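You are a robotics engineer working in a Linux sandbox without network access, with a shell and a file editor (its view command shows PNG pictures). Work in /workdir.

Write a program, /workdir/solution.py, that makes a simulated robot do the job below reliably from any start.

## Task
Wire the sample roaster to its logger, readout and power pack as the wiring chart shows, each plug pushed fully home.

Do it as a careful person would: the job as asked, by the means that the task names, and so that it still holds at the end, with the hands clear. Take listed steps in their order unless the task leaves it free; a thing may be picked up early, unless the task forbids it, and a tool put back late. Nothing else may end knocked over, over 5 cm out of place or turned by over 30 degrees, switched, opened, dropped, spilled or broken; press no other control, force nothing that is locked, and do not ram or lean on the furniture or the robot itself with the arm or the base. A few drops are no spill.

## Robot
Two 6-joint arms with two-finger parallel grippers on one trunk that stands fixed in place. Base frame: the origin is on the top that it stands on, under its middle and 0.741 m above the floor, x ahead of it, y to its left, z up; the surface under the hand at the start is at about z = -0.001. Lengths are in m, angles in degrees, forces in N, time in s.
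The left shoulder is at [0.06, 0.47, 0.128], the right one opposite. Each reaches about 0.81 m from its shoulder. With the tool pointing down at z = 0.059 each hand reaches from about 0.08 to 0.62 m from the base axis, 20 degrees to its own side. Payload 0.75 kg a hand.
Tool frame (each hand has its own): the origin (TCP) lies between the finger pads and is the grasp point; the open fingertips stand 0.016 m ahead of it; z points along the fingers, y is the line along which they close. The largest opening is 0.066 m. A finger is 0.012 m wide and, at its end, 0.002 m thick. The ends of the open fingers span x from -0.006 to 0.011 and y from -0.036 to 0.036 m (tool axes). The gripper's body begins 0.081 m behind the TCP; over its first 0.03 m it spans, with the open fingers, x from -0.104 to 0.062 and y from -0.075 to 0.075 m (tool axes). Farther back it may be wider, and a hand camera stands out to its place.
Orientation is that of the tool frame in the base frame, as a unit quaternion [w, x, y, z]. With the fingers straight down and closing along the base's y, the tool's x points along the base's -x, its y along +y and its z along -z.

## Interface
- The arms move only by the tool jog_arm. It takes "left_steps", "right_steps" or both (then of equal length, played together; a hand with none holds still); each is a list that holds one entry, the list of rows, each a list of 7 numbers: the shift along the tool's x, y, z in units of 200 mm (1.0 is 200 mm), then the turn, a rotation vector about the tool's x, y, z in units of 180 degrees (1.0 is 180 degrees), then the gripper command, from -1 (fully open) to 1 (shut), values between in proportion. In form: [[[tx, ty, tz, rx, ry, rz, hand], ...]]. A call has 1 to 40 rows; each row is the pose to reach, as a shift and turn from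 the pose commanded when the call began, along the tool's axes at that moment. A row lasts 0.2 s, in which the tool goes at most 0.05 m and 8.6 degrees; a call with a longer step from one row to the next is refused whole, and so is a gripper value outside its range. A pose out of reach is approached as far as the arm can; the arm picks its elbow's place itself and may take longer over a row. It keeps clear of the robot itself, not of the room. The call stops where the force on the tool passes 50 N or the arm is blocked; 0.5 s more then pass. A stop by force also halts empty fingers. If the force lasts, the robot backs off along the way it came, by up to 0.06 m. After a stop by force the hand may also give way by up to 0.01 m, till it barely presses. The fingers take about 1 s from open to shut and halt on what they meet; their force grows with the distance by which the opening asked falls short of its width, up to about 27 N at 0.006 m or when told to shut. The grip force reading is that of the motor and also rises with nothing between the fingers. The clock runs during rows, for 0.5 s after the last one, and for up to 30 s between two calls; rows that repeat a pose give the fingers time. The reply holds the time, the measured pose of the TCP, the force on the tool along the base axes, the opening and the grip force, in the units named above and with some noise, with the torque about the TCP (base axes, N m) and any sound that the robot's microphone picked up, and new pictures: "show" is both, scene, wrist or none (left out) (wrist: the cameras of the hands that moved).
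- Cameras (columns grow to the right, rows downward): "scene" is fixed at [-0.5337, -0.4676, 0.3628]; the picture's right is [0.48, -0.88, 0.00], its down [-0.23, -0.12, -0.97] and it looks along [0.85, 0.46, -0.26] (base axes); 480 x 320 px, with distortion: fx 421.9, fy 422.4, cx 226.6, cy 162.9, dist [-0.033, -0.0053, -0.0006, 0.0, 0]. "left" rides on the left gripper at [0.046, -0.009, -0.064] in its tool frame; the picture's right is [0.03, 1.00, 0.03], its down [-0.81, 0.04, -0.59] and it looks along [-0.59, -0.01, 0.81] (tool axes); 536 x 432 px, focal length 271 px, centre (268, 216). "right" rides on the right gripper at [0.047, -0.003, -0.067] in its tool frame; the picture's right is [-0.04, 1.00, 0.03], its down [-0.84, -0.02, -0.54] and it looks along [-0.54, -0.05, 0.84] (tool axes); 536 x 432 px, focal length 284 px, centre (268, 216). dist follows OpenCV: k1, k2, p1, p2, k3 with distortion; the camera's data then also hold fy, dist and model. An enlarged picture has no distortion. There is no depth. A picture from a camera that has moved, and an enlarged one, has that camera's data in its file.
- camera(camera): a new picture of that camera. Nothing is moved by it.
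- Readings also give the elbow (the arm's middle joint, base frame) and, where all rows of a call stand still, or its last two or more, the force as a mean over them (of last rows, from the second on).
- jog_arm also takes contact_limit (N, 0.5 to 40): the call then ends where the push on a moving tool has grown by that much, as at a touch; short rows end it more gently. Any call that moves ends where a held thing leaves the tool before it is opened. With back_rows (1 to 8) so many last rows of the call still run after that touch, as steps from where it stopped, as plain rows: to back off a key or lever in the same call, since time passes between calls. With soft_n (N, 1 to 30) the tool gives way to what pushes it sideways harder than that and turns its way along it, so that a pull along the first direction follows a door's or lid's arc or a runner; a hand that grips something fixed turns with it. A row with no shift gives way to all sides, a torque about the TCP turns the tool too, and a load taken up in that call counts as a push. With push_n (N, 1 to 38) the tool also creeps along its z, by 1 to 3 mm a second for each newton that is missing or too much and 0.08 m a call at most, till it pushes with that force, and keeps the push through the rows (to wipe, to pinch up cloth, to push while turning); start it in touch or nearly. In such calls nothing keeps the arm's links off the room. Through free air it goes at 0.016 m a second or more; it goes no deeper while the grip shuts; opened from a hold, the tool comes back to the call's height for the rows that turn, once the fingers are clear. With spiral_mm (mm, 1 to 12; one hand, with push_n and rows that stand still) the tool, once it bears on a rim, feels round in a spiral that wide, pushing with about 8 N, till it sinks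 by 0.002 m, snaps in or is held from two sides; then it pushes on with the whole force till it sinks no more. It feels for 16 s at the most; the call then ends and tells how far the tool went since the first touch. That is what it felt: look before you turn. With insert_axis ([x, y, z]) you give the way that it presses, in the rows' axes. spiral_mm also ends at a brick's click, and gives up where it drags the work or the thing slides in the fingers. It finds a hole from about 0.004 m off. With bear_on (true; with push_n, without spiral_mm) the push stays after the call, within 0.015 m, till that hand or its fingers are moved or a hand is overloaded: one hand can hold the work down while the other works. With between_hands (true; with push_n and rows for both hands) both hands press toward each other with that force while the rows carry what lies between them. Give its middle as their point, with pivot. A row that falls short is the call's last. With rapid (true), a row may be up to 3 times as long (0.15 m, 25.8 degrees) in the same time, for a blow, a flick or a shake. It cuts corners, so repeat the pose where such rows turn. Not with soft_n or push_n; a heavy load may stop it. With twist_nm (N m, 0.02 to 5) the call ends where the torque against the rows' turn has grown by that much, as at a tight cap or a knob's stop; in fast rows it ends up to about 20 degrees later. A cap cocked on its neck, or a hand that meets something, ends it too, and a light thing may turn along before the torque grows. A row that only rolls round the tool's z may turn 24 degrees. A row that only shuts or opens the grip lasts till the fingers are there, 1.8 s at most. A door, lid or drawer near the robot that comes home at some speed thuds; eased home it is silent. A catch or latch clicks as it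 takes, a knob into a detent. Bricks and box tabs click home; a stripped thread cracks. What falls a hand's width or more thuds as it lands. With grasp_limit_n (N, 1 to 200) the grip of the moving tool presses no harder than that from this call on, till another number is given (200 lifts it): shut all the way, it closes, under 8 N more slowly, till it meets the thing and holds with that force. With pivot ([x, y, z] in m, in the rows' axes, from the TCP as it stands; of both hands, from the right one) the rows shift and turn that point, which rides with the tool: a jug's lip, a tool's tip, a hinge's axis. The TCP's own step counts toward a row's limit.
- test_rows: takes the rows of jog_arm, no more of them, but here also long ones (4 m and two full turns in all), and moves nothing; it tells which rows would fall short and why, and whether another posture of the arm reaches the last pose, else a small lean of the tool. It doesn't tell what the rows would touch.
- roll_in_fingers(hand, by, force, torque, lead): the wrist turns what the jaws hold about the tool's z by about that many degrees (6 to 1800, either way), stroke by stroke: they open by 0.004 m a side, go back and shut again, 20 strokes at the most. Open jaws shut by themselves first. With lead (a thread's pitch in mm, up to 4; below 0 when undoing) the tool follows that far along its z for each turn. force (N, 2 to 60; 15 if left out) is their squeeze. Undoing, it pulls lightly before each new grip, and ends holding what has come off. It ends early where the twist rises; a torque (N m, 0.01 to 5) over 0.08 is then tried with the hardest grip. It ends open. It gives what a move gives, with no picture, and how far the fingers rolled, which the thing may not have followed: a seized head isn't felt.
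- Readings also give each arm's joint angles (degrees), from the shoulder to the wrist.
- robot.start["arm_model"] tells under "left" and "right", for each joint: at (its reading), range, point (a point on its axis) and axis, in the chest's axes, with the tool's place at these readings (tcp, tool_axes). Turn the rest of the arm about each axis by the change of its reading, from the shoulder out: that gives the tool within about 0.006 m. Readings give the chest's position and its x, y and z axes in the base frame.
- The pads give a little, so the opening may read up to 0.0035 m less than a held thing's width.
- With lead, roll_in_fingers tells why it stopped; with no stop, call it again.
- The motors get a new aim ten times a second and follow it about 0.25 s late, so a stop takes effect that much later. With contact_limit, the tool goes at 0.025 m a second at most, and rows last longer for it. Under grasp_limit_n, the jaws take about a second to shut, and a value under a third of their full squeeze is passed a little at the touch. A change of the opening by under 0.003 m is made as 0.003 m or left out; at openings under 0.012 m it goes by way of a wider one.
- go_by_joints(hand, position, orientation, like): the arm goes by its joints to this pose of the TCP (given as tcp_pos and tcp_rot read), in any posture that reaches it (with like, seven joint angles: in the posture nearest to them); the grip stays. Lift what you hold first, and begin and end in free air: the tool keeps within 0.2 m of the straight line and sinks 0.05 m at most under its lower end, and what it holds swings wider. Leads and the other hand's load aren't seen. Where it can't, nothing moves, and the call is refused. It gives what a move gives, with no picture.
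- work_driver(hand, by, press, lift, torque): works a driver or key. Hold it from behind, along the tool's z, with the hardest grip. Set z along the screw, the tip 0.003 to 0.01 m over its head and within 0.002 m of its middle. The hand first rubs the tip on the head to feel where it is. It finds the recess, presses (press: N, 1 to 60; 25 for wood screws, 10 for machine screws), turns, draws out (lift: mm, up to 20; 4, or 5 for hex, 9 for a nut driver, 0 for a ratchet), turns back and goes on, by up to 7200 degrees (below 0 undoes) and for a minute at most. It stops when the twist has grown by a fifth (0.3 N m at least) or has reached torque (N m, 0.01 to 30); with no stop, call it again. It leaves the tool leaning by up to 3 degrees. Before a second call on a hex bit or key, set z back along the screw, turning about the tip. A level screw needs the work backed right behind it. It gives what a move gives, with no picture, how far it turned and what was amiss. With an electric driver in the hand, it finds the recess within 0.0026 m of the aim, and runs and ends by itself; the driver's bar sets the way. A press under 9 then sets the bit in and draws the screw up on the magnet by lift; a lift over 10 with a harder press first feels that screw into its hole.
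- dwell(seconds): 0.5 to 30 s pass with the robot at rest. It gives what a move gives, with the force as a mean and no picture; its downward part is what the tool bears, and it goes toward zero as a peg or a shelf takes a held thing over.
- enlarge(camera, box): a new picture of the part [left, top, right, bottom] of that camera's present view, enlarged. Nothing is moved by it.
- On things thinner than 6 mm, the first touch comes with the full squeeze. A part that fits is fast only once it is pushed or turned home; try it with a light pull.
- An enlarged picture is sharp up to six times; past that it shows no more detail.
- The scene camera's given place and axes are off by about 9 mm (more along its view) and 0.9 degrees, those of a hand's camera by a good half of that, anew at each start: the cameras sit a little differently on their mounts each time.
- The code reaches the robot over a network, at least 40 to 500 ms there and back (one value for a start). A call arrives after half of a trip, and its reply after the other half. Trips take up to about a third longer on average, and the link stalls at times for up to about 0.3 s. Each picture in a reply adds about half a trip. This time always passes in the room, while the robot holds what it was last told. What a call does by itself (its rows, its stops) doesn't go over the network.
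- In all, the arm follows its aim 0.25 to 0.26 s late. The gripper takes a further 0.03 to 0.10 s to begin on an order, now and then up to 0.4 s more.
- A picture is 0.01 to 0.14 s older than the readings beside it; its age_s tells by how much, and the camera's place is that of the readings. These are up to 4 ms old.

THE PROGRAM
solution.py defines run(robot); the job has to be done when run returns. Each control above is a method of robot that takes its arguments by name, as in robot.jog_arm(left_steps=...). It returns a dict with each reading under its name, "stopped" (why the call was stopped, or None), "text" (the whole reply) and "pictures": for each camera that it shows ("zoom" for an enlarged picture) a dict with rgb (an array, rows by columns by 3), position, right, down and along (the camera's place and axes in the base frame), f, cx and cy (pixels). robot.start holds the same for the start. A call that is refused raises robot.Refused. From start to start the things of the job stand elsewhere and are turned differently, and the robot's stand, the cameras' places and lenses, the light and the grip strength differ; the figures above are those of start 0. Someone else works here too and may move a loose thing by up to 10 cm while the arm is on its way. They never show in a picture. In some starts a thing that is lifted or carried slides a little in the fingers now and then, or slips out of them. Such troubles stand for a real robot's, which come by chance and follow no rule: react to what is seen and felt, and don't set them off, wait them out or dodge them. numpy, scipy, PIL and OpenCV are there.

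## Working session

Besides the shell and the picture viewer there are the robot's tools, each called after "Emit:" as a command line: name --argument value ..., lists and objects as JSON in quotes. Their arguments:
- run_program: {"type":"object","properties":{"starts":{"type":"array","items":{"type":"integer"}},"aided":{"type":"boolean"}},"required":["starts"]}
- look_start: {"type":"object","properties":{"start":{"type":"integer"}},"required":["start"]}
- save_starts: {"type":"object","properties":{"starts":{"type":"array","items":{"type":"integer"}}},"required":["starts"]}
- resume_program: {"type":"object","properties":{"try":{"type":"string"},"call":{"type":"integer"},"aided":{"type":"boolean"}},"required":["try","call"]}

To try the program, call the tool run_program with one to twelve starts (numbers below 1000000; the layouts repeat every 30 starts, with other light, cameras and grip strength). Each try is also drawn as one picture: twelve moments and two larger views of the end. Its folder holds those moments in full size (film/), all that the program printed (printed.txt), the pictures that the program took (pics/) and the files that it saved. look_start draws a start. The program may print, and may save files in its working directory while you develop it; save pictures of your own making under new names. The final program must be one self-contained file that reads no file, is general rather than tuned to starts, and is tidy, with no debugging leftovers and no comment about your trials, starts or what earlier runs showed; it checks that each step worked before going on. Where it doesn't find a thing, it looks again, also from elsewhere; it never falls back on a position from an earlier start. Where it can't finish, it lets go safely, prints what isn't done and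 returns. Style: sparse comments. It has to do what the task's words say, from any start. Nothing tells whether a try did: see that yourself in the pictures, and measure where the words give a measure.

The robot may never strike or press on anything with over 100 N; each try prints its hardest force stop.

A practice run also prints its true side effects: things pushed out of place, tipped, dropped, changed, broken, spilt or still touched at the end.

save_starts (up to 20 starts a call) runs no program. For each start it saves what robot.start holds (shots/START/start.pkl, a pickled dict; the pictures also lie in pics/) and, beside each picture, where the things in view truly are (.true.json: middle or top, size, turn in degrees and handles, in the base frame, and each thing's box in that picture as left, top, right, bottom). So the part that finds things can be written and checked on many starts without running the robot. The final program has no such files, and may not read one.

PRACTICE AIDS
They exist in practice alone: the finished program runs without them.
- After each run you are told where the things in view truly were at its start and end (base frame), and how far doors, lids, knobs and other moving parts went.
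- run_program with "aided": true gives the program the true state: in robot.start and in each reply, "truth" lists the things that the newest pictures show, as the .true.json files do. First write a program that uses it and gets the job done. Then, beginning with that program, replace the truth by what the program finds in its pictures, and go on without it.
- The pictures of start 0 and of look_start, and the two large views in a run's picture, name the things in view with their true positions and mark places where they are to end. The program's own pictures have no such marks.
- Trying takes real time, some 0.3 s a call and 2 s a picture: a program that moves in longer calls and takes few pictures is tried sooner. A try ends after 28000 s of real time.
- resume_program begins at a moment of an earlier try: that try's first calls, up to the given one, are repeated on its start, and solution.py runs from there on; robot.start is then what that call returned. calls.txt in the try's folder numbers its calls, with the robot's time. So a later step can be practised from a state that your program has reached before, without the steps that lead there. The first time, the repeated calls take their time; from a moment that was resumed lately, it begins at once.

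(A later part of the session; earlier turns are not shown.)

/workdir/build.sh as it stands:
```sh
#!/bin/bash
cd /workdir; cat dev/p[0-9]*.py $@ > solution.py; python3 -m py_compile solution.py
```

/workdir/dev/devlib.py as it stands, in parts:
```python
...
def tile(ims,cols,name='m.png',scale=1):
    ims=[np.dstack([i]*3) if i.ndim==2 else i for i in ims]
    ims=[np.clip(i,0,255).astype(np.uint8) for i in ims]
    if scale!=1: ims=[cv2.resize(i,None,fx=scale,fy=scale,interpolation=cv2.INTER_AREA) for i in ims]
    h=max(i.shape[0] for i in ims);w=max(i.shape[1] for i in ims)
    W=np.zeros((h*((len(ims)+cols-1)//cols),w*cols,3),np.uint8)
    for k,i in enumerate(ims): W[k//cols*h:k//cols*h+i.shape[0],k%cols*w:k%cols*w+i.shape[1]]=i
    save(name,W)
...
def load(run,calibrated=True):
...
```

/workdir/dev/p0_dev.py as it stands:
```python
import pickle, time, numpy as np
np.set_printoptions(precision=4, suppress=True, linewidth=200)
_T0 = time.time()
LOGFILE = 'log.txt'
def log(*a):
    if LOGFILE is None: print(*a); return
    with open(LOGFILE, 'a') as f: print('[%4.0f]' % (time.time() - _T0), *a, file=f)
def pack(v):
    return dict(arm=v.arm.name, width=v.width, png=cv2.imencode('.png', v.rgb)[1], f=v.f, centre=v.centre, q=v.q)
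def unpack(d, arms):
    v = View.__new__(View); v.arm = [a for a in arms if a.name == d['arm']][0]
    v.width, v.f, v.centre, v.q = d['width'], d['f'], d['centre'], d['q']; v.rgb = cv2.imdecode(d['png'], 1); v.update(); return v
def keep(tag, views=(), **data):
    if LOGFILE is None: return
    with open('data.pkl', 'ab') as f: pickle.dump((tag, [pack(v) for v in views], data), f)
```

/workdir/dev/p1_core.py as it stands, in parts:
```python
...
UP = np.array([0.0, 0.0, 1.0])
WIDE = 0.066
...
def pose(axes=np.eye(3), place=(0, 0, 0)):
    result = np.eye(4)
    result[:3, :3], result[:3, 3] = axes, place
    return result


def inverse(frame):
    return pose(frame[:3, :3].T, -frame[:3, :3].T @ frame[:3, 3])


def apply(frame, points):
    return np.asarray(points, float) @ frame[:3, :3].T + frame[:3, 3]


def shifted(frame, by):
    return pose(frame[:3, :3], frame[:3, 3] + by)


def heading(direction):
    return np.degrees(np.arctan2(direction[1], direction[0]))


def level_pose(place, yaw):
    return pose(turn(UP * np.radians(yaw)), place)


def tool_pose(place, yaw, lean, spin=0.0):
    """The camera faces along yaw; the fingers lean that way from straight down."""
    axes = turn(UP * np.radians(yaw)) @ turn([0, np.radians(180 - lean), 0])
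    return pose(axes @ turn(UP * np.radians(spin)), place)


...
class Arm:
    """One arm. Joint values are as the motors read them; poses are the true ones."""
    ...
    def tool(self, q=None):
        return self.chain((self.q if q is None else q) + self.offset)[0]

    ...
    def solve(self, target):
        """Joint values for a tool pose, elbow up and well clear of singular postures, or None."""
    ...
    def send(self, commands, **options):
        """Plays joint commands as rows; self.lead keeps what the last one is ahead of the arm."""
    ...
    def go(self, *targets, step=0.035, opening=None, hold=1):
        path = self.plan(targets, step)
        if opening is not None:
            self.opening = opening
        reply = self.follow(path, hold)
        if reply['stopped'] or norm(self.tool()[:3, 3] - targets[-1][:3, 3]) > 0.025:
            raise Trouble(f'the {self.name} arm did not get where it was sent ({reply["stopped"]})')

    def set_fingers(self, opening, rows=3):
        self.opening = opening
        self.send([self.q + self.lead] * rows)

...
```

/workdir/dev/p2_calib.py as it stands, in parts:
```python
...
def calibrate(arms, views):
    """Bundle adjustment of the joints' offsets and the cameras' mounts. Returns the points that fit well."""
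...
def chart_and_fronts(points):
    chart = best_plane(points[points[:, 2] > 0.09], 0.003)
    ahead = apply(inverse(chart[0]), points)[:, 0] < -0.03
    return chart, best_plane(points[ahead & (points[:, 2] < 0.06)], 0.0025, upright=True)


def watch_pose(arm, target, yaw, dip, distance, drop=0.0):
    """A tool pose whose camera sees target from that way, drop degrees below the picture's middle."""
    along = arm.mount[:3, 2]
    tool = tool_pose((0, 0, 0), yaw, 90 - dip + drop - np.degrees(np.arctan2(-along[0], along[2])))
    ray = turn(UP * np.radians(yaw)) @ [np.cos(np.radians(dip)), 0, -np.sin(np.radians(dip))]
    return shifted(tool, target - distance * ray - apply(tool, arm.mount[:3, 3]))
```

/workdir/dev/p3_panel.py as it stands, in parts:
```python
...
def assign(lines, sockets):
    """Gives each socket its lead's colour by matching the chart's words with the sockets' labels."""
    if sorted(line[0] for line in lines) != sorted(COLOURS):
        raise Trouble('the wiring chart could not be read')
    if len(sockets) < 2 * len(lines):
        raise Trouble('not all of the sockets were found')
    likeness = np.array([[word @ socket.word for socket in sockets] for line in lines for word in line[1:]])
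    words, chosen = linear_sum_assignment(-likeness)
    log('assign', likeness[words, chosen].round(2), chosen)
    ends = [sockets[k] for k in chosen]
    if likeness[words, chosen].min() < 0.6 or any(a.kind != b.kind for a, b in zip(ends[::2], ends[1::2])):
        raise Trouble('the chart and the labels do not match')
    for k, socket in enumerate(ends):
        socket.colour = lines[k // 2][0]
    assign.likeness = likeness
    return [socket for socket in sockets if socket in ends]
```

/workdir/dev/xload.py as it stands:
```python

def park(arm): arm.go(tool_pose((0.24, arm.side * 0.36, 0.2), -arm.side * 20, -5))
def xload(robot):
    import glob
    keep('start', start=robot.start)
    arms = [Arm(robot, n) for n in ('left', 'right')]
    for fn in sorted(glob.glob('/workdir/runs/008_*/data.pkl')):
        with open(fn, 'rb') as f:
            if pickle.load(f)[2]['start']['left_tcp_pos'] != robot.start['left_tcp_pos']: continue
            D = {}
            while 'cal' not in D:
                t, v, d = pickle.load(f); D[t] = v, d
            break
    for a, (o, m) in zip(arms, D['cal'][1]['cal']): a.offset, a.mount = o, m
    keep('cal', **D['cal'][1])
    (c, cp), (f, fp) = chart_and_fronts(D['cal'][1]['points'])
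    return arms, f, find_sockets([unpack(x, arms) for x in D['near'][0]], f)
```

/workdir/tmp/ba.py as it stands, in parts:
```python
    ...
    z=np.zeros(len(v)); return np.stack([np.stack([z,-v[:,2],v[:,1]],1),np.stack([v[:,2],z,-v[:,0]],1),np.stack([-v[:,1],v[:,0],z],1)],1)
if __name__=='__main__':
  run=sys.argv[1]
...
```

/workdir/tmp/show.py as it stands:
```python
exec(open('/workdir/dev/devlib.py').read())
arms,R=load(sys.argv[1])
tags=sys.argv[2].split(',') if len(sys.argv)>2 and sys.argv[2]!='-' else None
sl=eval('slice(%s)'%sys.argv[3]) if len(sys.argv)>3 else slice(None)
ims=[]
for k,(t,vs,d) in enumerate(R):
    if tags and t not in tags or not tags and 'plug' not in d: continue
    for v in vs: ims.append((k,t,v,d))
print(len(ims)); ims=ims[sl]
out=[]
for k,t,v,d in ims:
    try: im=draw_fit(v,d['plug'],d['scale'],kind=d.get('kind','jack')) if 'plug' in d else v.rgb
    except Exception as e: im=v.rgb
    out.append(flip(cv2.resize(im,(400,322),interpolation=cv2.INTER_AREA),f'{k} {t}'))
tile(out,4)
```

View /workdir/tmp/m.png

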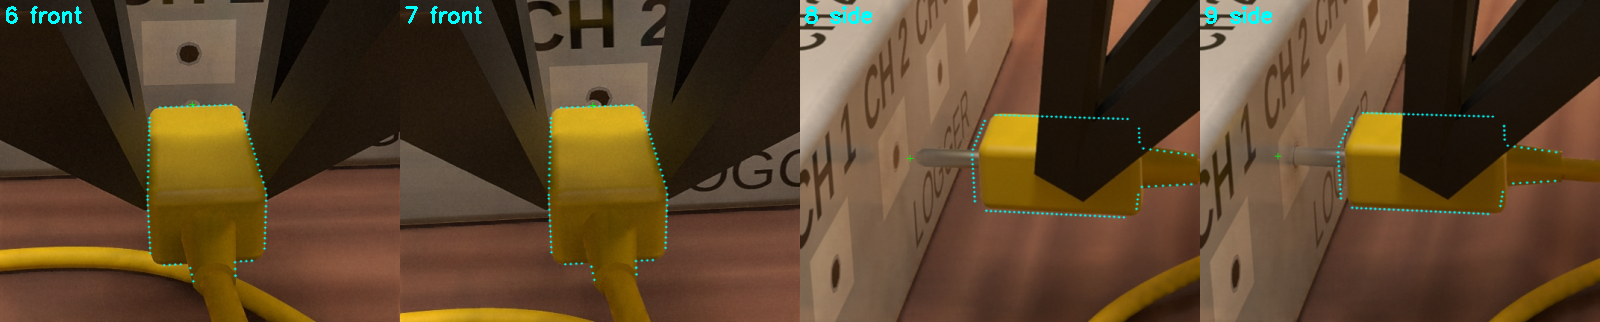

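View /workdir/runs/011_start19/film.png

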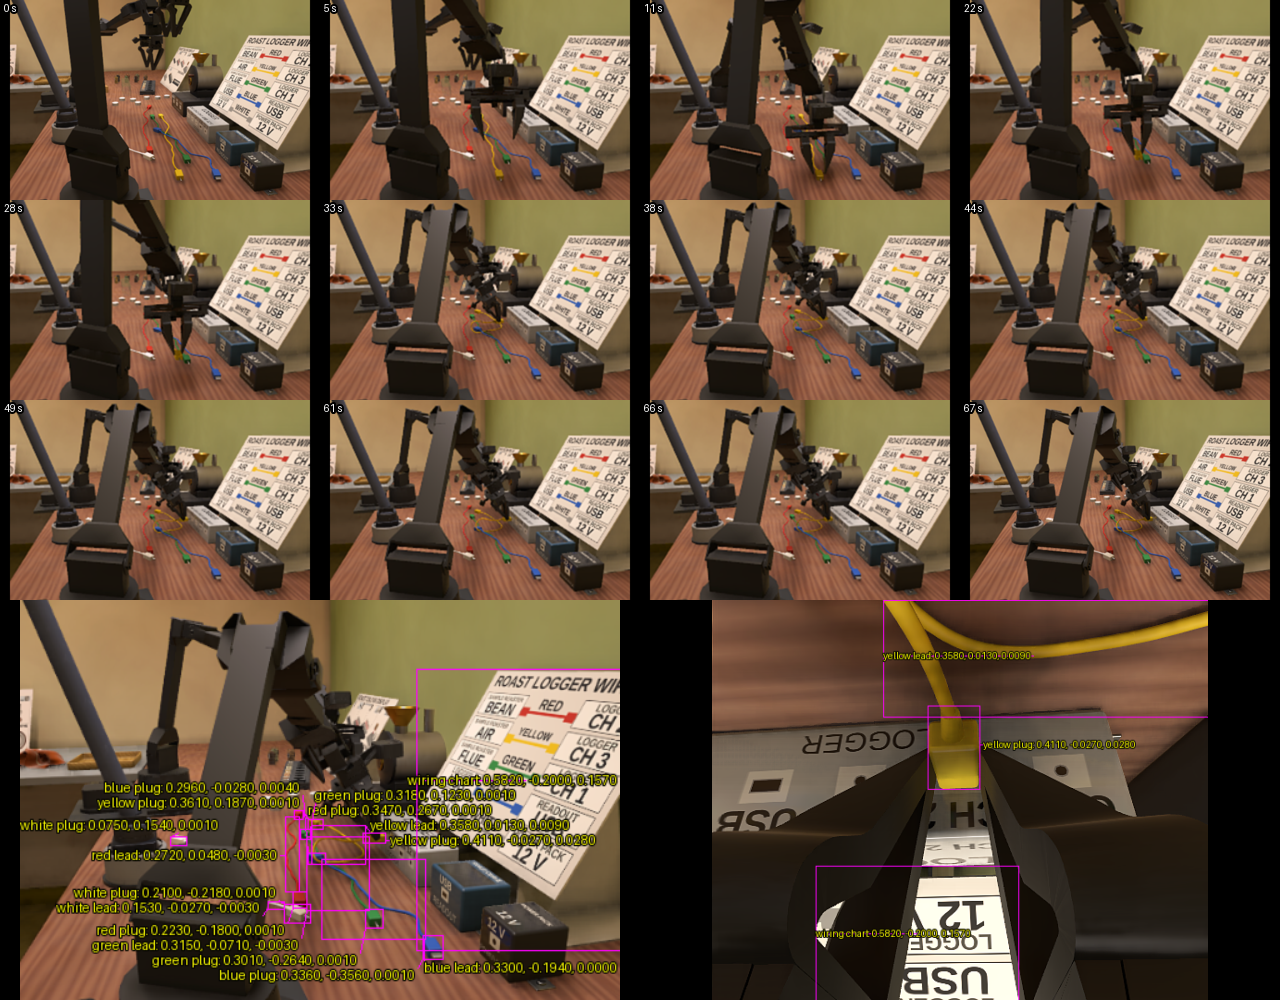

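```bash
cd /workdir
ls runs/011_start19 runs/011_start19/film; grep -n "blocked" runs/011_start19/log.txt | head -1 | cut -c200-700
```

```text
runs/011_start19:
calls.txt
data.pkl
film
film.png
log.txt
pics
printed.txt
solution.py

runs/011_start19/film:
00_0s.png
01_5s.png
02_11s.png
03_22s.png
04_28s.png
05_33s.png
06_38s.png
07_44s.png
08_49s.png
09_61s.png
10_66s.png
11_67s.png
e measured one ['heard: snap', 'stops so far: 1', 'stopped in row 5 (right hand): the arm was blocked; the commanded pose is now the measured one']
```

```bash
cd /workdir && cat > tmp/lay.py <<'E'
exec(open('/workdir/dev/devlib.py').read())
def things(s):
    T={}
    for f in glob.glob(f'/workdir/shots/{s}/pics/*.true.json'):
        for t in json.load(open(f))['things']: T[(t['name'],tuple(t['centre']))]=t
    return list(T.values())
SY=[.42,.367,.314,.198,.155,.112,.069,.026,-.098,-.228]
SC=['red','yellow','green','green','red','yellow','blue','white','blue','white']
COL=dict(red=(255,40,40),yellow=(255,220,0),green=(0,200,60),blue=(70,110,255),white=(255,255,255))
def fronts_of(T):
    c=[t for t in T if t['name']=='wiring chart']
    if not c: return None
    return level_pose(c[0]['centre'][:2]+[0.03],(c[0]['yaw']+90+90)%180-90)@pose(place=[-.172,0,0])
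if __name__=='__main__':
  ims=[]
  for s in range(30):
    T=things(s); im=np.full((215,400,3),40,np.uint8); im[0]=im[:,0]=120
    P=lambda p:(int(200-p[1]*350),int(210-p[0]*350))
    fr=fronts_of(T)
    if fr is not None:
        cv2.line(im,P(apply(fr,[0,.46,0])),P(apply(fr,[0,-.27,0])),(150,150,150),1)
        for y,c in zip(SY,SC): cv2.circle(im,P(apply(fr,[0.005,y,0])),3,COL[c],-1)
    for sd in(1,-1): cv2.circle(im,P((.06,.47*sd)),30,(100,100,100),1)
    for t in T:
        n=t['name'].split()
        if n[-1]=='plug':
            f=level_pose(t['centre'],t['yaw']+90)
            cv2.arrowedLine(im,P(apply(f,[-.025,0,0])),P(apply(f,[.025,0,0])),COL[n[0]],2,cv2.LINE_AA,0,.3)
        elif n[-1]=='lead':
            c=np.unique(np.array(t['corners']),axis=0)
            for e in c: cv2.line(im,P(e),P(t['centre']),COL[n[0]],1,cv2.LINE_AA)
        elif n[-1]!='chart': cv2.circle(im,P(t['centre']),6,(200,150,200),1)
    cv2.putText(im,str(s),(4,18),0,.6,(0,255,255),1); ims.append(im)
  tile(ims,4)
E
python3 tmp/lay.py
```

```text
(no output)
```

View /workdir/tmp/m.png

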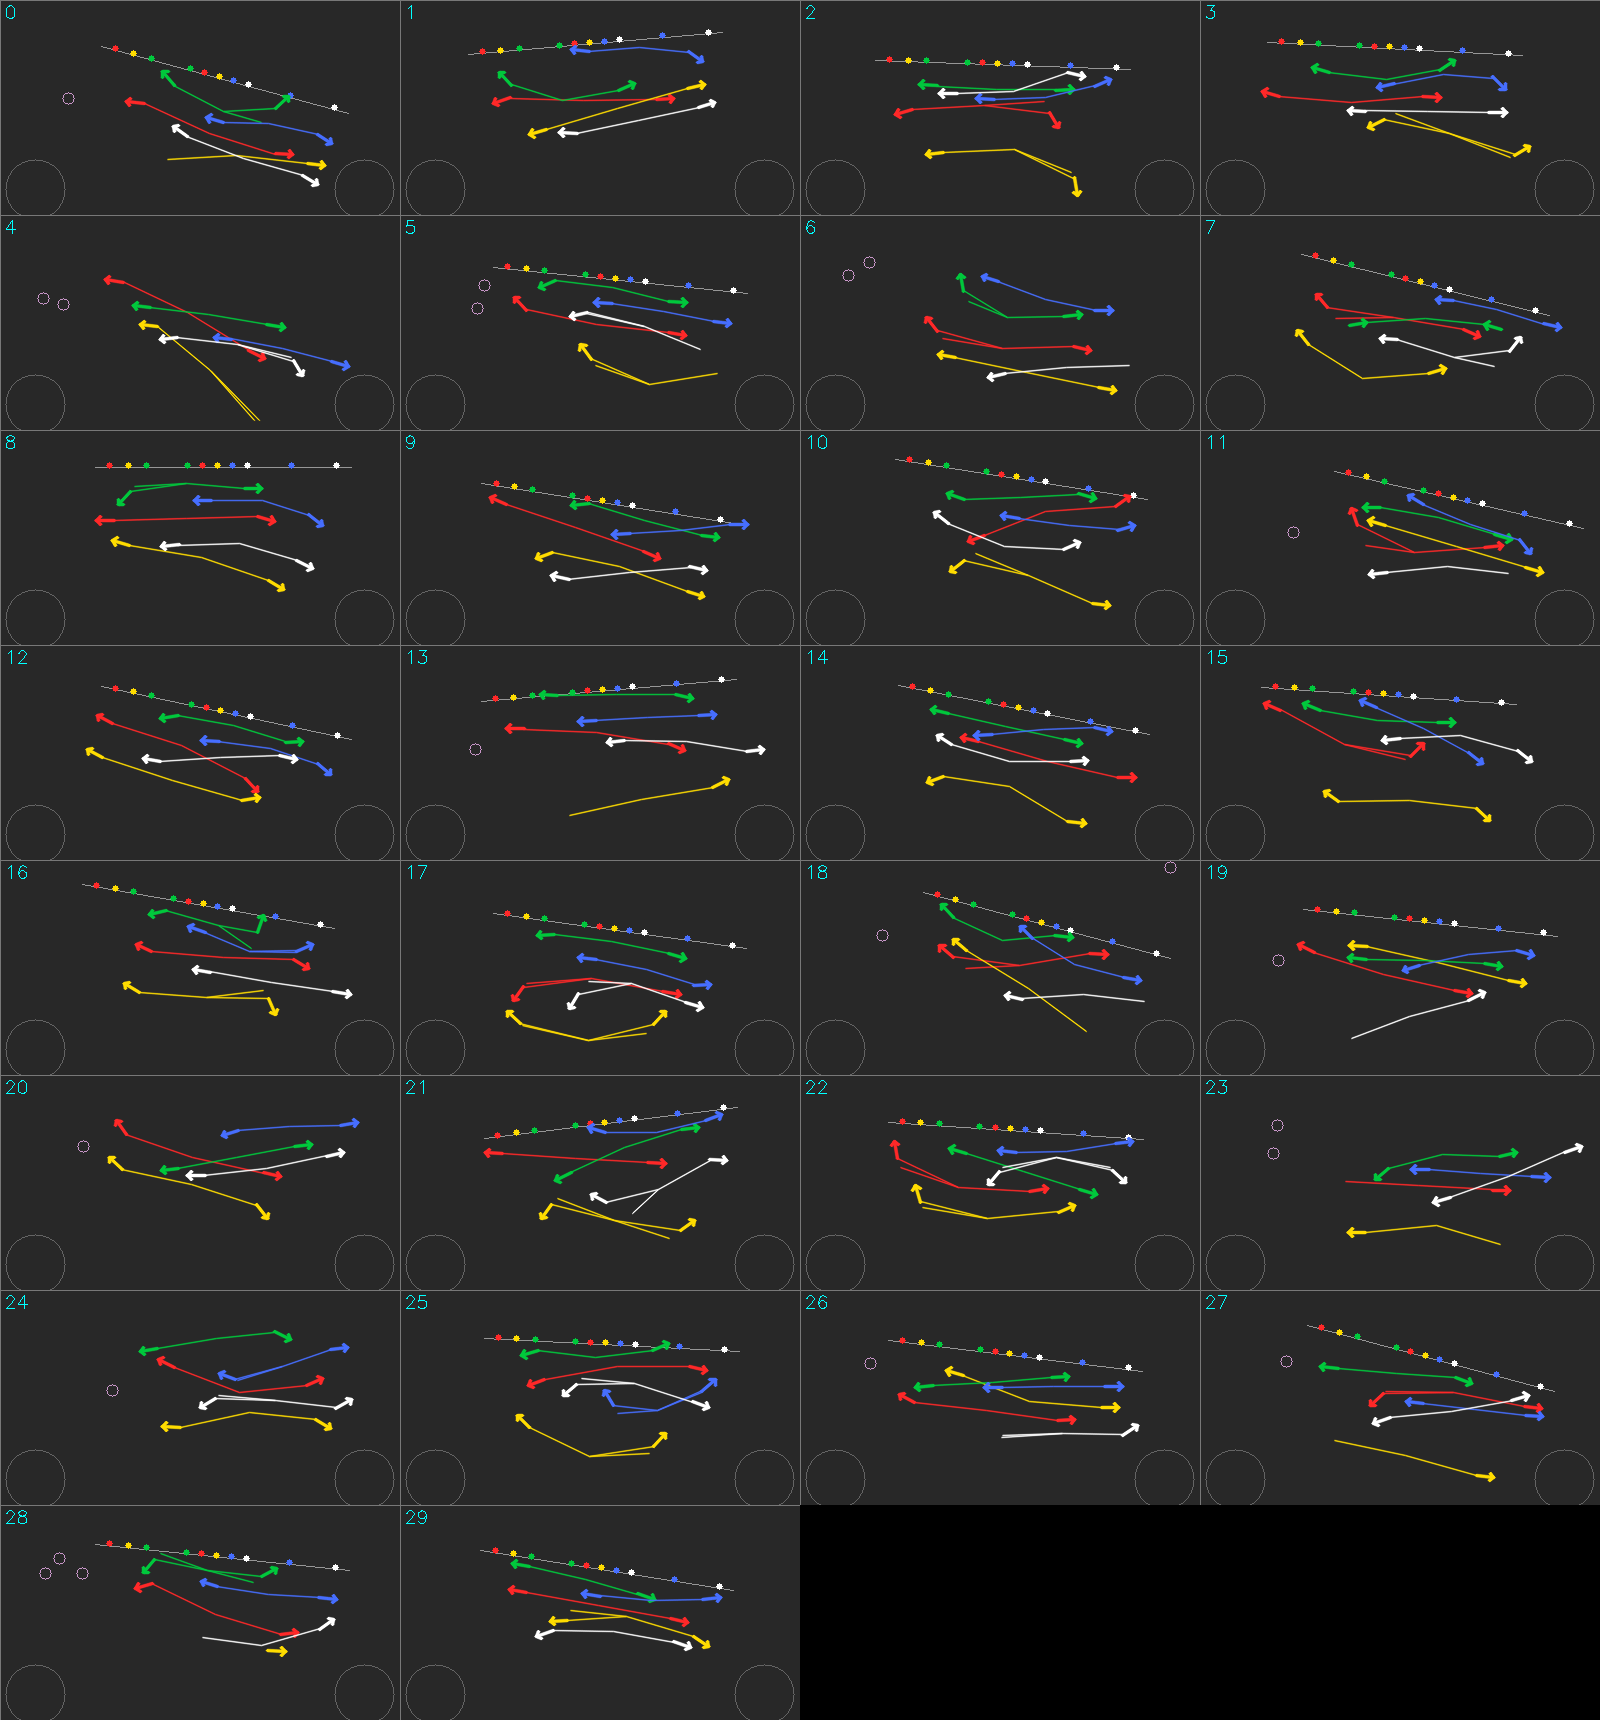

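```bash
cd /workdir && cp dev/main_x.py dev/main_x1.py && cat > dev/main_x.py <<'E'
def run(robot):
    (left, right), fr, S = xload(robot)
    arm = right; rng = np.random.default_rng(1)
    DB = np.radians([.3, .85, .55, .22, .25, .3])
    T = tool_pose(apply(S[4].frame, [-0.08, 0, 0.05]), heading(fr[:3, 0]), 25)
    arm.go(shifted(T, 0.05 * UP), T); q0 = arm.solve(T); arm.set_fingers(0.02)
    for name, top, low, n, rep in (('a', 1.8, 0.6, 8, 1), ('b', 3, 1, 8, 1), ('c', 3, 1, 16, 1), ('d', 5, 1.5, 16, 1), ('e', 1.8, 0.8, 8, 2), ('f', 2.2, 1, 12, 1)):
        E = []
        for k in range(10):
            goal = q0 + np.radians(rng.normal(0, 0.4, 6))
            cs = [goal + DB * a * (-1) ** i for i, a in enumerate(np.linspace(top, low, n)) for _ in range(rep)] + [goal]
            try: arm.send([goal] + cs)
            except robot.Refused as e: log(name, e); break
            E.append(np.r_[np.degrees(arm.q - goal), (arm.tool() - arm.tool(goal))[:3, 3] * 1000])
        if E: log(name, 'mean', np.mean(E, 0).round(2), 'sd', np.std(E, 0).round(2))
E
./build.sh dev/xload.py dev/main_x.py
```

```text
(no output)
```

Emit:
run_program --starts '[19,2]' --aided true

```text
start 19: the program crashed; ended at 3 s after 1 calls; force stops 0; side effects: none; picture: runs/012_start19/film.png
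truly, at the start (base frame, m): red lead middle [0.272, 0.048, -0.003]; red plug middle [0.347, 0.267, 0.001], turned -28.0 degrees; red plug middle [0.223, -0.18, 0.001], turned 171.0 degrees; yellow lead middle [0.307, -0.108, -0.002]; yellow plug middle [0.354, 0.119, 0.001], turned -3.0 degrees; yellow plug middle [0.251, -0.335, 0.001], turned 168.0 degrees; green lead middle [0.313, -0.071, -0.003]; green plug middle [0.319, 0.122, 0.001], turned -6.0 degrees; green plug middle [0.3, -0.265, 0.001], turned 170.0 degrees; blue lead middle [0.331, -0.197, -0.001]; blue plug middle [0.292, -0.033, 0.002], turned 17.0 degrees; blue plug middle [0.335, -0.357, 0.001], turned 164.0 degrees; white lead middle [0.153, -0.027, -0.003]; white plug middle [0.21, -0.218, 0.001], turned -153.0 degrees; wiring chart middle [0.582, -0.2, 0.157], turned -96.0 degrees; tube cap middle [0.312, 0.346, 0.002], turned -97.0 degrees
truly, at the end (base frame, m): red lead middle [0.272, 0.048, -0.003]; red plug middle [0.347, 0.267, 0.001], turned -28.0 degrees; red plug middle [0.223, -0.18, 0.001], turned 171.0 degrees; yellow lead middle [0.307, -0.108, -0.002]; yellow plug middle [0.354, 0.119, 0.001], turned -3.0 degrees; yellow plug middle [0.251, -0.335, 0.001], turned 168.0 degrees; green lead middle [0.313, -0.071, -0.003]; green plug middle [0.319, 0.122, 0.001], turned -6.0 degrees; green plug middle [0.3, -0.265, 0.001], turned 170.0 degrees; blue lead middle [0.331, -0.197, -0.001]; blue plug middle [0.292, -0.033, 0.002], turned 17.0 degrees; blue plug middle [0.335, -0.357, 0.001], turned 164.0 degrees; white lead middle [0.153, -0.027, -0.003]; white plug middle [0.21, -0.218, 0.001], turned -153.0 degrees; wiring chart middle [0.582, -0.2, 0.157], turned -96.0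 degrees; tube cap middle [0.312, 0.346, 0.002], turned -97.0 degrees
Traceback (most recent call last):
  File "solution.py", line 835, in run
    arm.go(shifted(T, 0.05 * UP), T); q0 = arm.solve(T); arm.set_fingers(0.02)
    ~~~~~~^^^^^^^^^^^^^^^^^^^^^^^^^^
  File "solution.py", line 274, in go
    raise Trouble(f'the {self.name} arm did not get where it was sent ({reply["stopped"]})')
<run_path>.Trouble: the right arm did not get where it was sent (None)

start 2: the program ran to its end; ended at 74 s after 26 calls; force stops 0; side effects: none; picture: runs/012_start2/film.png
truly, at the start (base frame, m): red lead middle [0.299, 0.044, -0.001]; red plug middle [0.28, 0.275, 0.002], turned 18.0 degrees; red plug middle [0.256, -0.155, 0.003], turned 121.0 degrees; yellow lead middle [0.173, -0.04, -0.001]; yellow plug middle [0.161, 0.186, 0.002], turned 7.0 degrees; yellow plug middle [0.067, -0.217, 0.002], turned 102.0 degrees; green lead middle [0.345, 0.01, -0.001]; green plug middle [0.356, 0.204, 0.002], turned -3.0 degrees; green plug middle [0.344, -0.184, 0.002], turned -177.0 degrees; blue lead middle [0.322, -0.129, -0.001]; blue plug middle [0.318, 0.042, 0.003], turned -4.0 degrees; blue plug middle [0.364, -0.293, 0.003], turned -156.0 degrees; white lead middle [0.339, -0.039, 0.0]; white plug middle [0.332, 0.147, 0.002], turned 0.0 degrees; white plug middle [0.387, -0.216, 0.002], turned 164.0 degrees; wiring chart middle [0.582, -0.11, 0.16], turned -92.0 degrees
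truly, at the end (base frame, m): red lead middle [0.299, 0.044, -0.001]; red plug middle [0.28, 0.275, 0.002], turned 18.0 degrees; yellow lead middle [0.173, -0.04, -0.001]; yellow plug middle [0.161, 0.186, 0.002], turned 7.0 degrees; yellow plug middle [0.067, -0.217, 0.002], turned 102.0 degrees; green lead middle [0.345, 0.01, -0.001]; green plug middle [0.356, 0.204, 0.002], turned -3.0 degrees; green plug middle [0.344, -0.184, 0.002], turned -177.0 degrees; blue lead middle [0.322, -0.129, -0.001]; blue plug middle [0.318, 0.042, 0.003], turned -4.0 degrees; blue plug middle [0.364, -0.293, 0.003], turned -156.0 degrees; white lead middle [0.339, -0.039, 0.0]; white plug middle [0.332, 0.147, 0.002], turned 0.0 degrees; white plug middle [0.387, -0.216, 0.002], turned 164.0 degrees; wiring chart middle [0.582, -0.11, 0.16], turned -92.0 degrees; tube cap middle [0.26, 0.382, 0.003], turned -57.0 degrees
```

```bash
cd /workdir && cat runs/012_start*/log.txt
```

```text
[  16] a mean [-0.08  0.27  0.22  0.16  0.06 -0.06 -0.18 -1.54 -4.08] sd [0.08 0.11 0.22 0.11 0.2  0.17 0.74 0.86 1.29]
[  16] b row 3 steps farther than a row can; nothing moved
[  17] c row 3 steps farther than a row can; nothing moved
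[  17] d row 2 steps farther than a row can; nothing moved
[  37] e mean [-0.07  0.2   0.04  0.08  0.12 -0.12  0.19 -1.   -2.35] sd [0.06 0.22 0.38 0.12 0.21 0.13 0.63 0.86 1.38]
[  37] f row 3 steps farther than a row can; nothing moved
```

```bash
cd /workdir && ls runs/006_start1 runs/007_start2; tail -30 runs/007_start2/solution.py; head -c 3500 runs/007_start2/log.txt 2>/dev/null
```

```text
runs/006_start1:
ba.pkl
calls.txt
film
film.png
log.pkl
out.txt
pics
printed.txt
solution.py
tracks.pkl

runs/007_start2:
calls.txt
film
film.png
pics
printed.txt
rec.pkl
solution.py
        o=s.r.jog_arm(**{s.n+'_steps':[[[float(x) for x in r] for r in rows]]},**kw)
        s.p=np.array(p,float); s.R=R
        print(s.n,'cmd',np.round(p,4),'err',np.round(np.array(o[s.n+'_tcp_pos'])-s.p,4),np.round(Ro.from_matrix(qR(o[s.n+'_tcp_rot'])@R.T).as_rotvec(degrees=True),2),o['stopped'],o[s.n+'_force'],o[s.n+'_grip_width'])
        LOG.append((s.n,s.p.copy(),s.R.copy(),o))
        return o
def dump(robot):
    pickle.dump((robot.start,LOG),open('log.pkl','wb'))
def fk(m,q,chest=np.array([0,0,.128])):
    R=np.eye(3);t=np.zeros(3);ax=[];pt=[]
    for j in range(7):
        a=np.array(m['axis'][j]);p=np.array(m['point'][j])
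        if j==2: continue
        a=a/np.linalg.norm(a)
        ax.append(R@a);pt.append(R@p+t+chest)
        Q=Ro.from_rotvec(a*np.radians(q[j]-m['at'][j])).as_matrix()
        t=t+R@(p-Q@p);R=R@Q
    return R@np.array(m['tcp'])+t+chest,R@np.array(m['tool_axes']).T,np.array(ax),np.array(pt)
def run(robot):
    R=Arm(robot,'right'); L=Arm(robot,'left')
    L.go([0.25,0.3,0.2],tool_R(0,0))
    o=R.go([0.36,-0.08,0.06],tool_R(0,25))
    m=robot.start['arm_model']['right']
    q=np.array(o['right_joint angles']); rec=[(q.copy(),o)]
    e=np.array([1,1,0,-1,1,1,1.])
    for d in [0.2]*10+[-0.2]*12+[0]*3+[0.2]*10+[-1.5,0,0,1.5,0,0]+[0.05]*6+[-0.05]*4:
        p0,R0,_,_=fk(m,q); q=q+d*e; p1,R1,_,_=fk(m,q)
        row=[*(R0.T@(p1-p0)/0.2),*(Ro.from_matrix(R0.T@R1).as_rotvec()/np.pi),-1]
        o=robot.jog_arm(right_steps=[[[float(x) for x in row]]*2],show='wrist'); o['pictures']['right'].pop('rgb')
        rec.append((q.copy(),o))
    pickle.dump((m,rec),open('rec.pkl','wb'))
```

```bash
cd /workdir && python3 -c "
import pickle,numpy as np
np.set_printoptions(precision=2,suppress=True,linewidth=200)
m,rec=pickle.load(open('runs/007_start2/rec.pkl','rb'))
q0=rec[0][0]; e=np.array([1,1,0,-1,1,1,1.])
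for q,o in rec: print(round((q-q0)[0],2), ((np.array(o['right_joint angles'])-q0)*e)[[0,1,3,4,5,6]], np.array(o['right_mean force']))
"
```

```text
0.0 [ 0.  0. -0.  0.  0.  0.] [0.73 1.05 1.97]Traceback (most recent call last):
  File "<string>", line 6, in <module>
    for q,o in rec: print(round((q-q0)[0],2), ((np.array(o['right_joint angles'])-q0)*e)[[0,1,3,4,5,6]], np.array(o['right_mean force']))
                                                                                                                  ~^^^^^^^^^^^^^^^^^^^^
KeyError: 'right_mean force'
```

```bash
cd /workdir && python3 -c "
import pickle,numpy as np
np.set_printoptions(precision=2,suppress=True,linewidth=200)
m,rec=pickle.load(open('runs/007_start2/rec.pkl','rb'))
q0=rec[0][0]; e=np.array([1,1,0,-1,1,1,1.])
for q,o in rec: print('%5.2f'%(q-q0)[0], ' '.join('%4.1f'%v for v in ((np.array(o['right_joint angles'])-q0)*e)[[0,1,3,4,5,6]]))
"
```

```text
 0.00  0.0  0.0 -0.0  0.0  0.0  0.0
 0.20  0.1  0.2 -0.1 -0.1 -0.1  0.2
 0.40  0.2  0.5 -0.1  0.2  0.2  0.2
 0.60  0.5  0.7 -0.1  0.2  0.2  0.6
 0.80  0.7  0.7 -0.1  0.2  0.3  0.9
 1.00  0.9  1.1 -0.0  0.8  0.8  1.0
 1.20  1.2  1.2  0.1  0.8  0.9  1.2
 1.40  1.4  1.5  0.6  1.0  1.3  1.4
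 1.60  1.6  1.6  0.6  1.0  1.3  1.7
 1.80  1.6  1.9  0.9  1.6  1.7  1.7
 2.00  1.8  2.0  1.0  1.7  1.7  2.0
 1.80  1.8  2.0  1.0  1.8  1.7  2.0
 1.60  1.8  2.0  1.0  1.5  1.7  1.9
 1.40  1.7  2.0  1.0  1.4  1.1  1.7
 1.20  1.5  2.0  1.0  1.4  1.0  1.5
 1.00  1.2  2.0  1.0  1.2  1.0  1.0
 0.80  1.1  2.0  0.8  1.0  0.7  0.7
 0.60  0.9  2.0  0.7  0.9  0.6  0.7
 0.40  0.8  1.9  0.4  0.3  0.3  0.7
 0.20  0.5  1.8  0.3  0.3  0.3  0.4
 0.00  0.5  1.6  0.1 -0.2  0.0  0.3
-0.20  0.1  1.4 -0.0 -0.3  0.0  0.0
-0.40 -0.2  1.2 -0.2 -0.3 -0.1 -0.3
-0.40 -0.2  1.2 -0.2 -0.3 -0.1 -0.3
-0.40 -0.2  1.2 -0.2 -0.3 -0.1 -0.3
-0.40 -0.2  1.2 -0.2 -0.3 -0.1 -0.3
-0.20 -0.2  1.2 -0.2 -0.3 -0.1 -0.3
 0.00 -0.2  1.3 -0.1 -0.2 -0.1 -0.2
 0.20  0.0  1.3 -0.1  0.2 -0.1  0.0
 0.40  0.2  1.3 -0.1  0.4  0.2  0.2
 0.60  0.5  1.3 -0.1  0.4  0.4  0.3
 0.80  0.7  1.3 -0.0  0.7  0.6  0.6
 1.00  0.9  1.3  0.1  0.8  0.6  0.6
 1.20  1.0  1.4  0.4  0.9  1.0  1.1
 1.40  1.3  1.5  0.4  0.9  1.0  1.4
 1.60  1.5  1.9  1.0  1.6  1.7  1.5
 0.10  0.2  1.6  0.2  0.2  0.2  0.2
 0.10  0.2  1.6  0.2  0.2  0.2  0.2
 0.10  0.2  1.6  0.2  0.2  0.2  0.2
 1.60  1.4  1.8  0.9  1.5  1.5  1.2
 1.60  1.4  1.8  0.9  1.5  1.5  1.2
 1.60  1.4  1.8  0.9  1.5  1.5  1.2
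 1.65  1.4  1.9  1.0  1.5  1.6  1.3
 1.70  1.5  1.9  1.1  1.5  1.6  1.5
 1.75  1.5  2.0  1.1  1.5  1.6  1.6
 1.80  1.6  2.0  1.1  1.5  1.6  1.6
 1.85  1.7  2.0  1.1  1.5  1.7  1.7
 1.90  1.8  2.0  1.1  1.5  1.7  1.8
 1.85  1.8  2.0  1.1  1.5  1.7  1.8
 1.80  1.8  2.0  1.1  1.5  1.7  1.8
 1.75  1.8  2.0  1.1  1.5  1.7  1.8
 1.70  1.8  2.0  1.1  1.5  1.7  1.8
```

```bash
cd /workdir && cat > dev/p5_survey.py <<'E'


# ---------------------------------------------------------------- survey

# Tool poses (place, yaw, lean, spin) well above the bench that turn every joint, for the calibration.
FIRST_LOOKS = {
    'right': [(0.25, -0.20, 0.24, 0, 35, 0), (0.27, -0.05, 0.20, -20, 20, 0), (0.30, -0.05, 0.14, -25, 55, -30),
              (0.29, -0.20, 0.20, -15, 65, -80), (0.24, -0.20, 0.12, 15, 50, 0), (0.28, -0.29, 0.15, 25, 35, 20)],
    'left': [(0.26, 0.12, 0.24, -20, 35, 0), (0.25, 0.02, 0.22, -10, 20, 0), (0.30, 0.06, 0.15, -5, 60, 70),
             (0.22, 0.08, 0.12, -30, 55, 0), (0.28, 0.18, 0.13, -20, 45, 0), (0.29, 0.21, 0.20, -50, 40, -30)]}
BENCH_LOOKS = [(0.33, 0.08), (0.15, 0.08), (0.15, 0.26), (0.3, 0.33)]


def park(arm):
    arm.go(tool_pose((0.24, arm.side * 0.38, 0.2), -arm.side * 20, -5), opening=WIDE)


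def watch(arm, target, yaw, dip, distance, drops):
    """A list with the view of target from about that way, or an empty one if the arm cannot get there."""
    for aside, drop in itertools.product((0, -15, 15, -30, 30, -45), drops):
        tool = watch_pose(arm, target, yaw + aside * arm.side, dip, distance, drop)
        if arm.solve(tool) is not None:
            arm.go(tool, opening=WIDE)
            return [arm.look()]
    return []


def survey(arms):
    """Calibrates the arms and reads chart and labels. Returns the workplace and views of the bench."""
    left, right = arms
    far, above, near, reading = [], [], [], []
    park(left)
    for arm in (right, left):
        for look in FIRST_LOOKS[arm.name]:
            arm.go(tool_pose(look[:3], *look[3:]))
            far.append(arm.look())
        for x, y in BENCH_LOOKS:
            arm.go(tool_pose((x, arm.side * y, 0.25), 0, -18))
            above.append(arm.look())
        park(arm)
    keep('far', far); keep('above', above)
    (chart, on_chart), (fronts, _) = chart_and_fronts(calibrate(arms, far + above))
    middle, yaw = np.mean(np.percentile(apply(inverse(fronts), on_chart)[:, 1], [2, 98])), heading(fronts[:3, 0])
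    for arm, row in ((left, np.arange(0.22, 0.47, 0.06)), (right, np.arange(-0.28, 0.27, 0.06))):
        for y in row:
            near += watch(arm, apply(fronts, [0, middle + y, 0.03]), yaw, 28, 0.17, (20, 0))
        if arm is right:
            centre = apply(inverse(chart), apply(fronts, [0, middle, 0]))[1]
            for y in (0.13, 0, -0.13):
                target = apply(chart, [0, centre + y, (0.15 - chart[2, 3]) / chart[2, 2]])
                reading += watch(arm, target, yaw, 22, 0.3, (5, -10))
        park(arm)
    keep('near', near); keep('reading', reading)
    points = calibrate(arms, far + above + near + reading)
    keep('cal', cal=[(a.offset, a.mount) for a in arms], points=points)
E
cat > dev/zdev.py <<'E'


class Spy:
    def __init__(s, r): s.r = r; s.start = r.start; s.Refused = r.Refused; s.truth = None
    def __getattr__(s, n):
        def call(**k):
            o = getattr(s.r, n)(**k)
            if o.get('pictures'): s.truth = o.get('truth')
            if n == 'jog_arm':
                x = [x for x in o['text'].split('\n') if not x.startswith(('left_', 'right_', 'chest', 't:', 'left joints', 'right joints'))]
                if x: log('   ~', o['t'], x)
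            return o
        return call
_look = Arm.look
def _spy_look(s, *a, **k):
    v = _look(s, *a, **k); v.truth = getattr(s.robot, 'truth', None); return v
Arm.look = _spy_look
_run = run
def run(robot):
    keep('start', start=robot.start); _run(Spy(robot))
E
cat > dev/main_x.py <<'E'
def run(robot):
    survey([Arm(robot, n) for n in ('left', 'right')])
E
sed -i "s/centre=v.centre, q=v.q)/centre=v.centre, q=v.q, truth=getattr(v, 'truth', None))/; s/v.update(); return v/v.truth = d.get('truth'); v.update(); return v/" dev/p0_dev.py
cat > tmp/t.py <<'E'
exec(open('/workdir/dev/devlib.py').read())
arms,R=load('runs/008_start19',False)
for a in arms:
    print(np.degrees(a.limits).round())
    for x,y in BENCH_LOOKS: 
        q=a.solve(tool_pose((x,a.side*y,.25),0,-18)); print(None if q is None else np.degrees(q).round())
    print(np.degrees(a.solve(tool_pose((0.24, a.side * 0.38, 0.2), -a.side * 20, -5))))
print(arms[1].points, arms[1].rest)
E
python3 tmp/t.py; ./build.sh dev/main_x.py dev/zdev.py
```

```text
[[-175.  175.]
 [-104.   70.]
 [   2.  178.]
 [-175.  175.]
 [-105.  126.]
 [-175.  175.]]
None
[ 69.  12.  72.  17. 102.  71.]
[ 54. -19. 107.  15. 102.  56.]
[ 25.  -5.  94.   8. 108.  26.]
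[ 26.1066 -26.4527 121.0426   0.5377  90.4212   6.0378]
[[-175.  175.]
 [-104.   70.]
 [   2.  178.]
 [-175.  175.]
 [-105.  126.]
 [-175.  175.]]
None
[ 69.  12.  72.  17. 102.  71.]
[ 54. -19. 107.  15. 102.  56.]
[ 25.  -5.  94.   8. 108.  26.]
[ 25.9951 -26.4724 121.0643   0.5245  90.4235   5.9319]
[[ 0.06   -0.4698  0.0799]
 [ 0.06   -0.4698  0.1279]
 [ 0.1195 -0.4698  0.4279]
 [ 0.1195 -0.4698  0.6279]
 [ 0.1195 -0.4698  0.7279]
 [ 0.1196 -0.4698  0.8326]] [[ 1.     -0.0008 -0.0008  0.1195]
 [ 0.0008  1.     -0.     -0.4698]
 [ 0.0008  0.      1.      0.9277]
 [ 0.      0.      0.      1.    ]]
```

```bash
cd /workdir && sed -i 's/^BENCH_LOOKS = .*/BENCH_LOOKS = [(0.25, 0.08), (0.13, 0.1), (0.16, 0.28), (0.33, 0.24)]/' dev/p5_survey.py && python3 tmp/t.py | sed -n 7,10p; ./build.sh dev/main_x.py dev/zdev.py
```

```text
[ 57.  23.  56.  16. 110.  62.]
[ 70.   7.  79.  17. 100.  72.]
[ 50. -21. 109.  14. 103.  51.]
[ 35.   9.  76.  11. 109.  37.]
```

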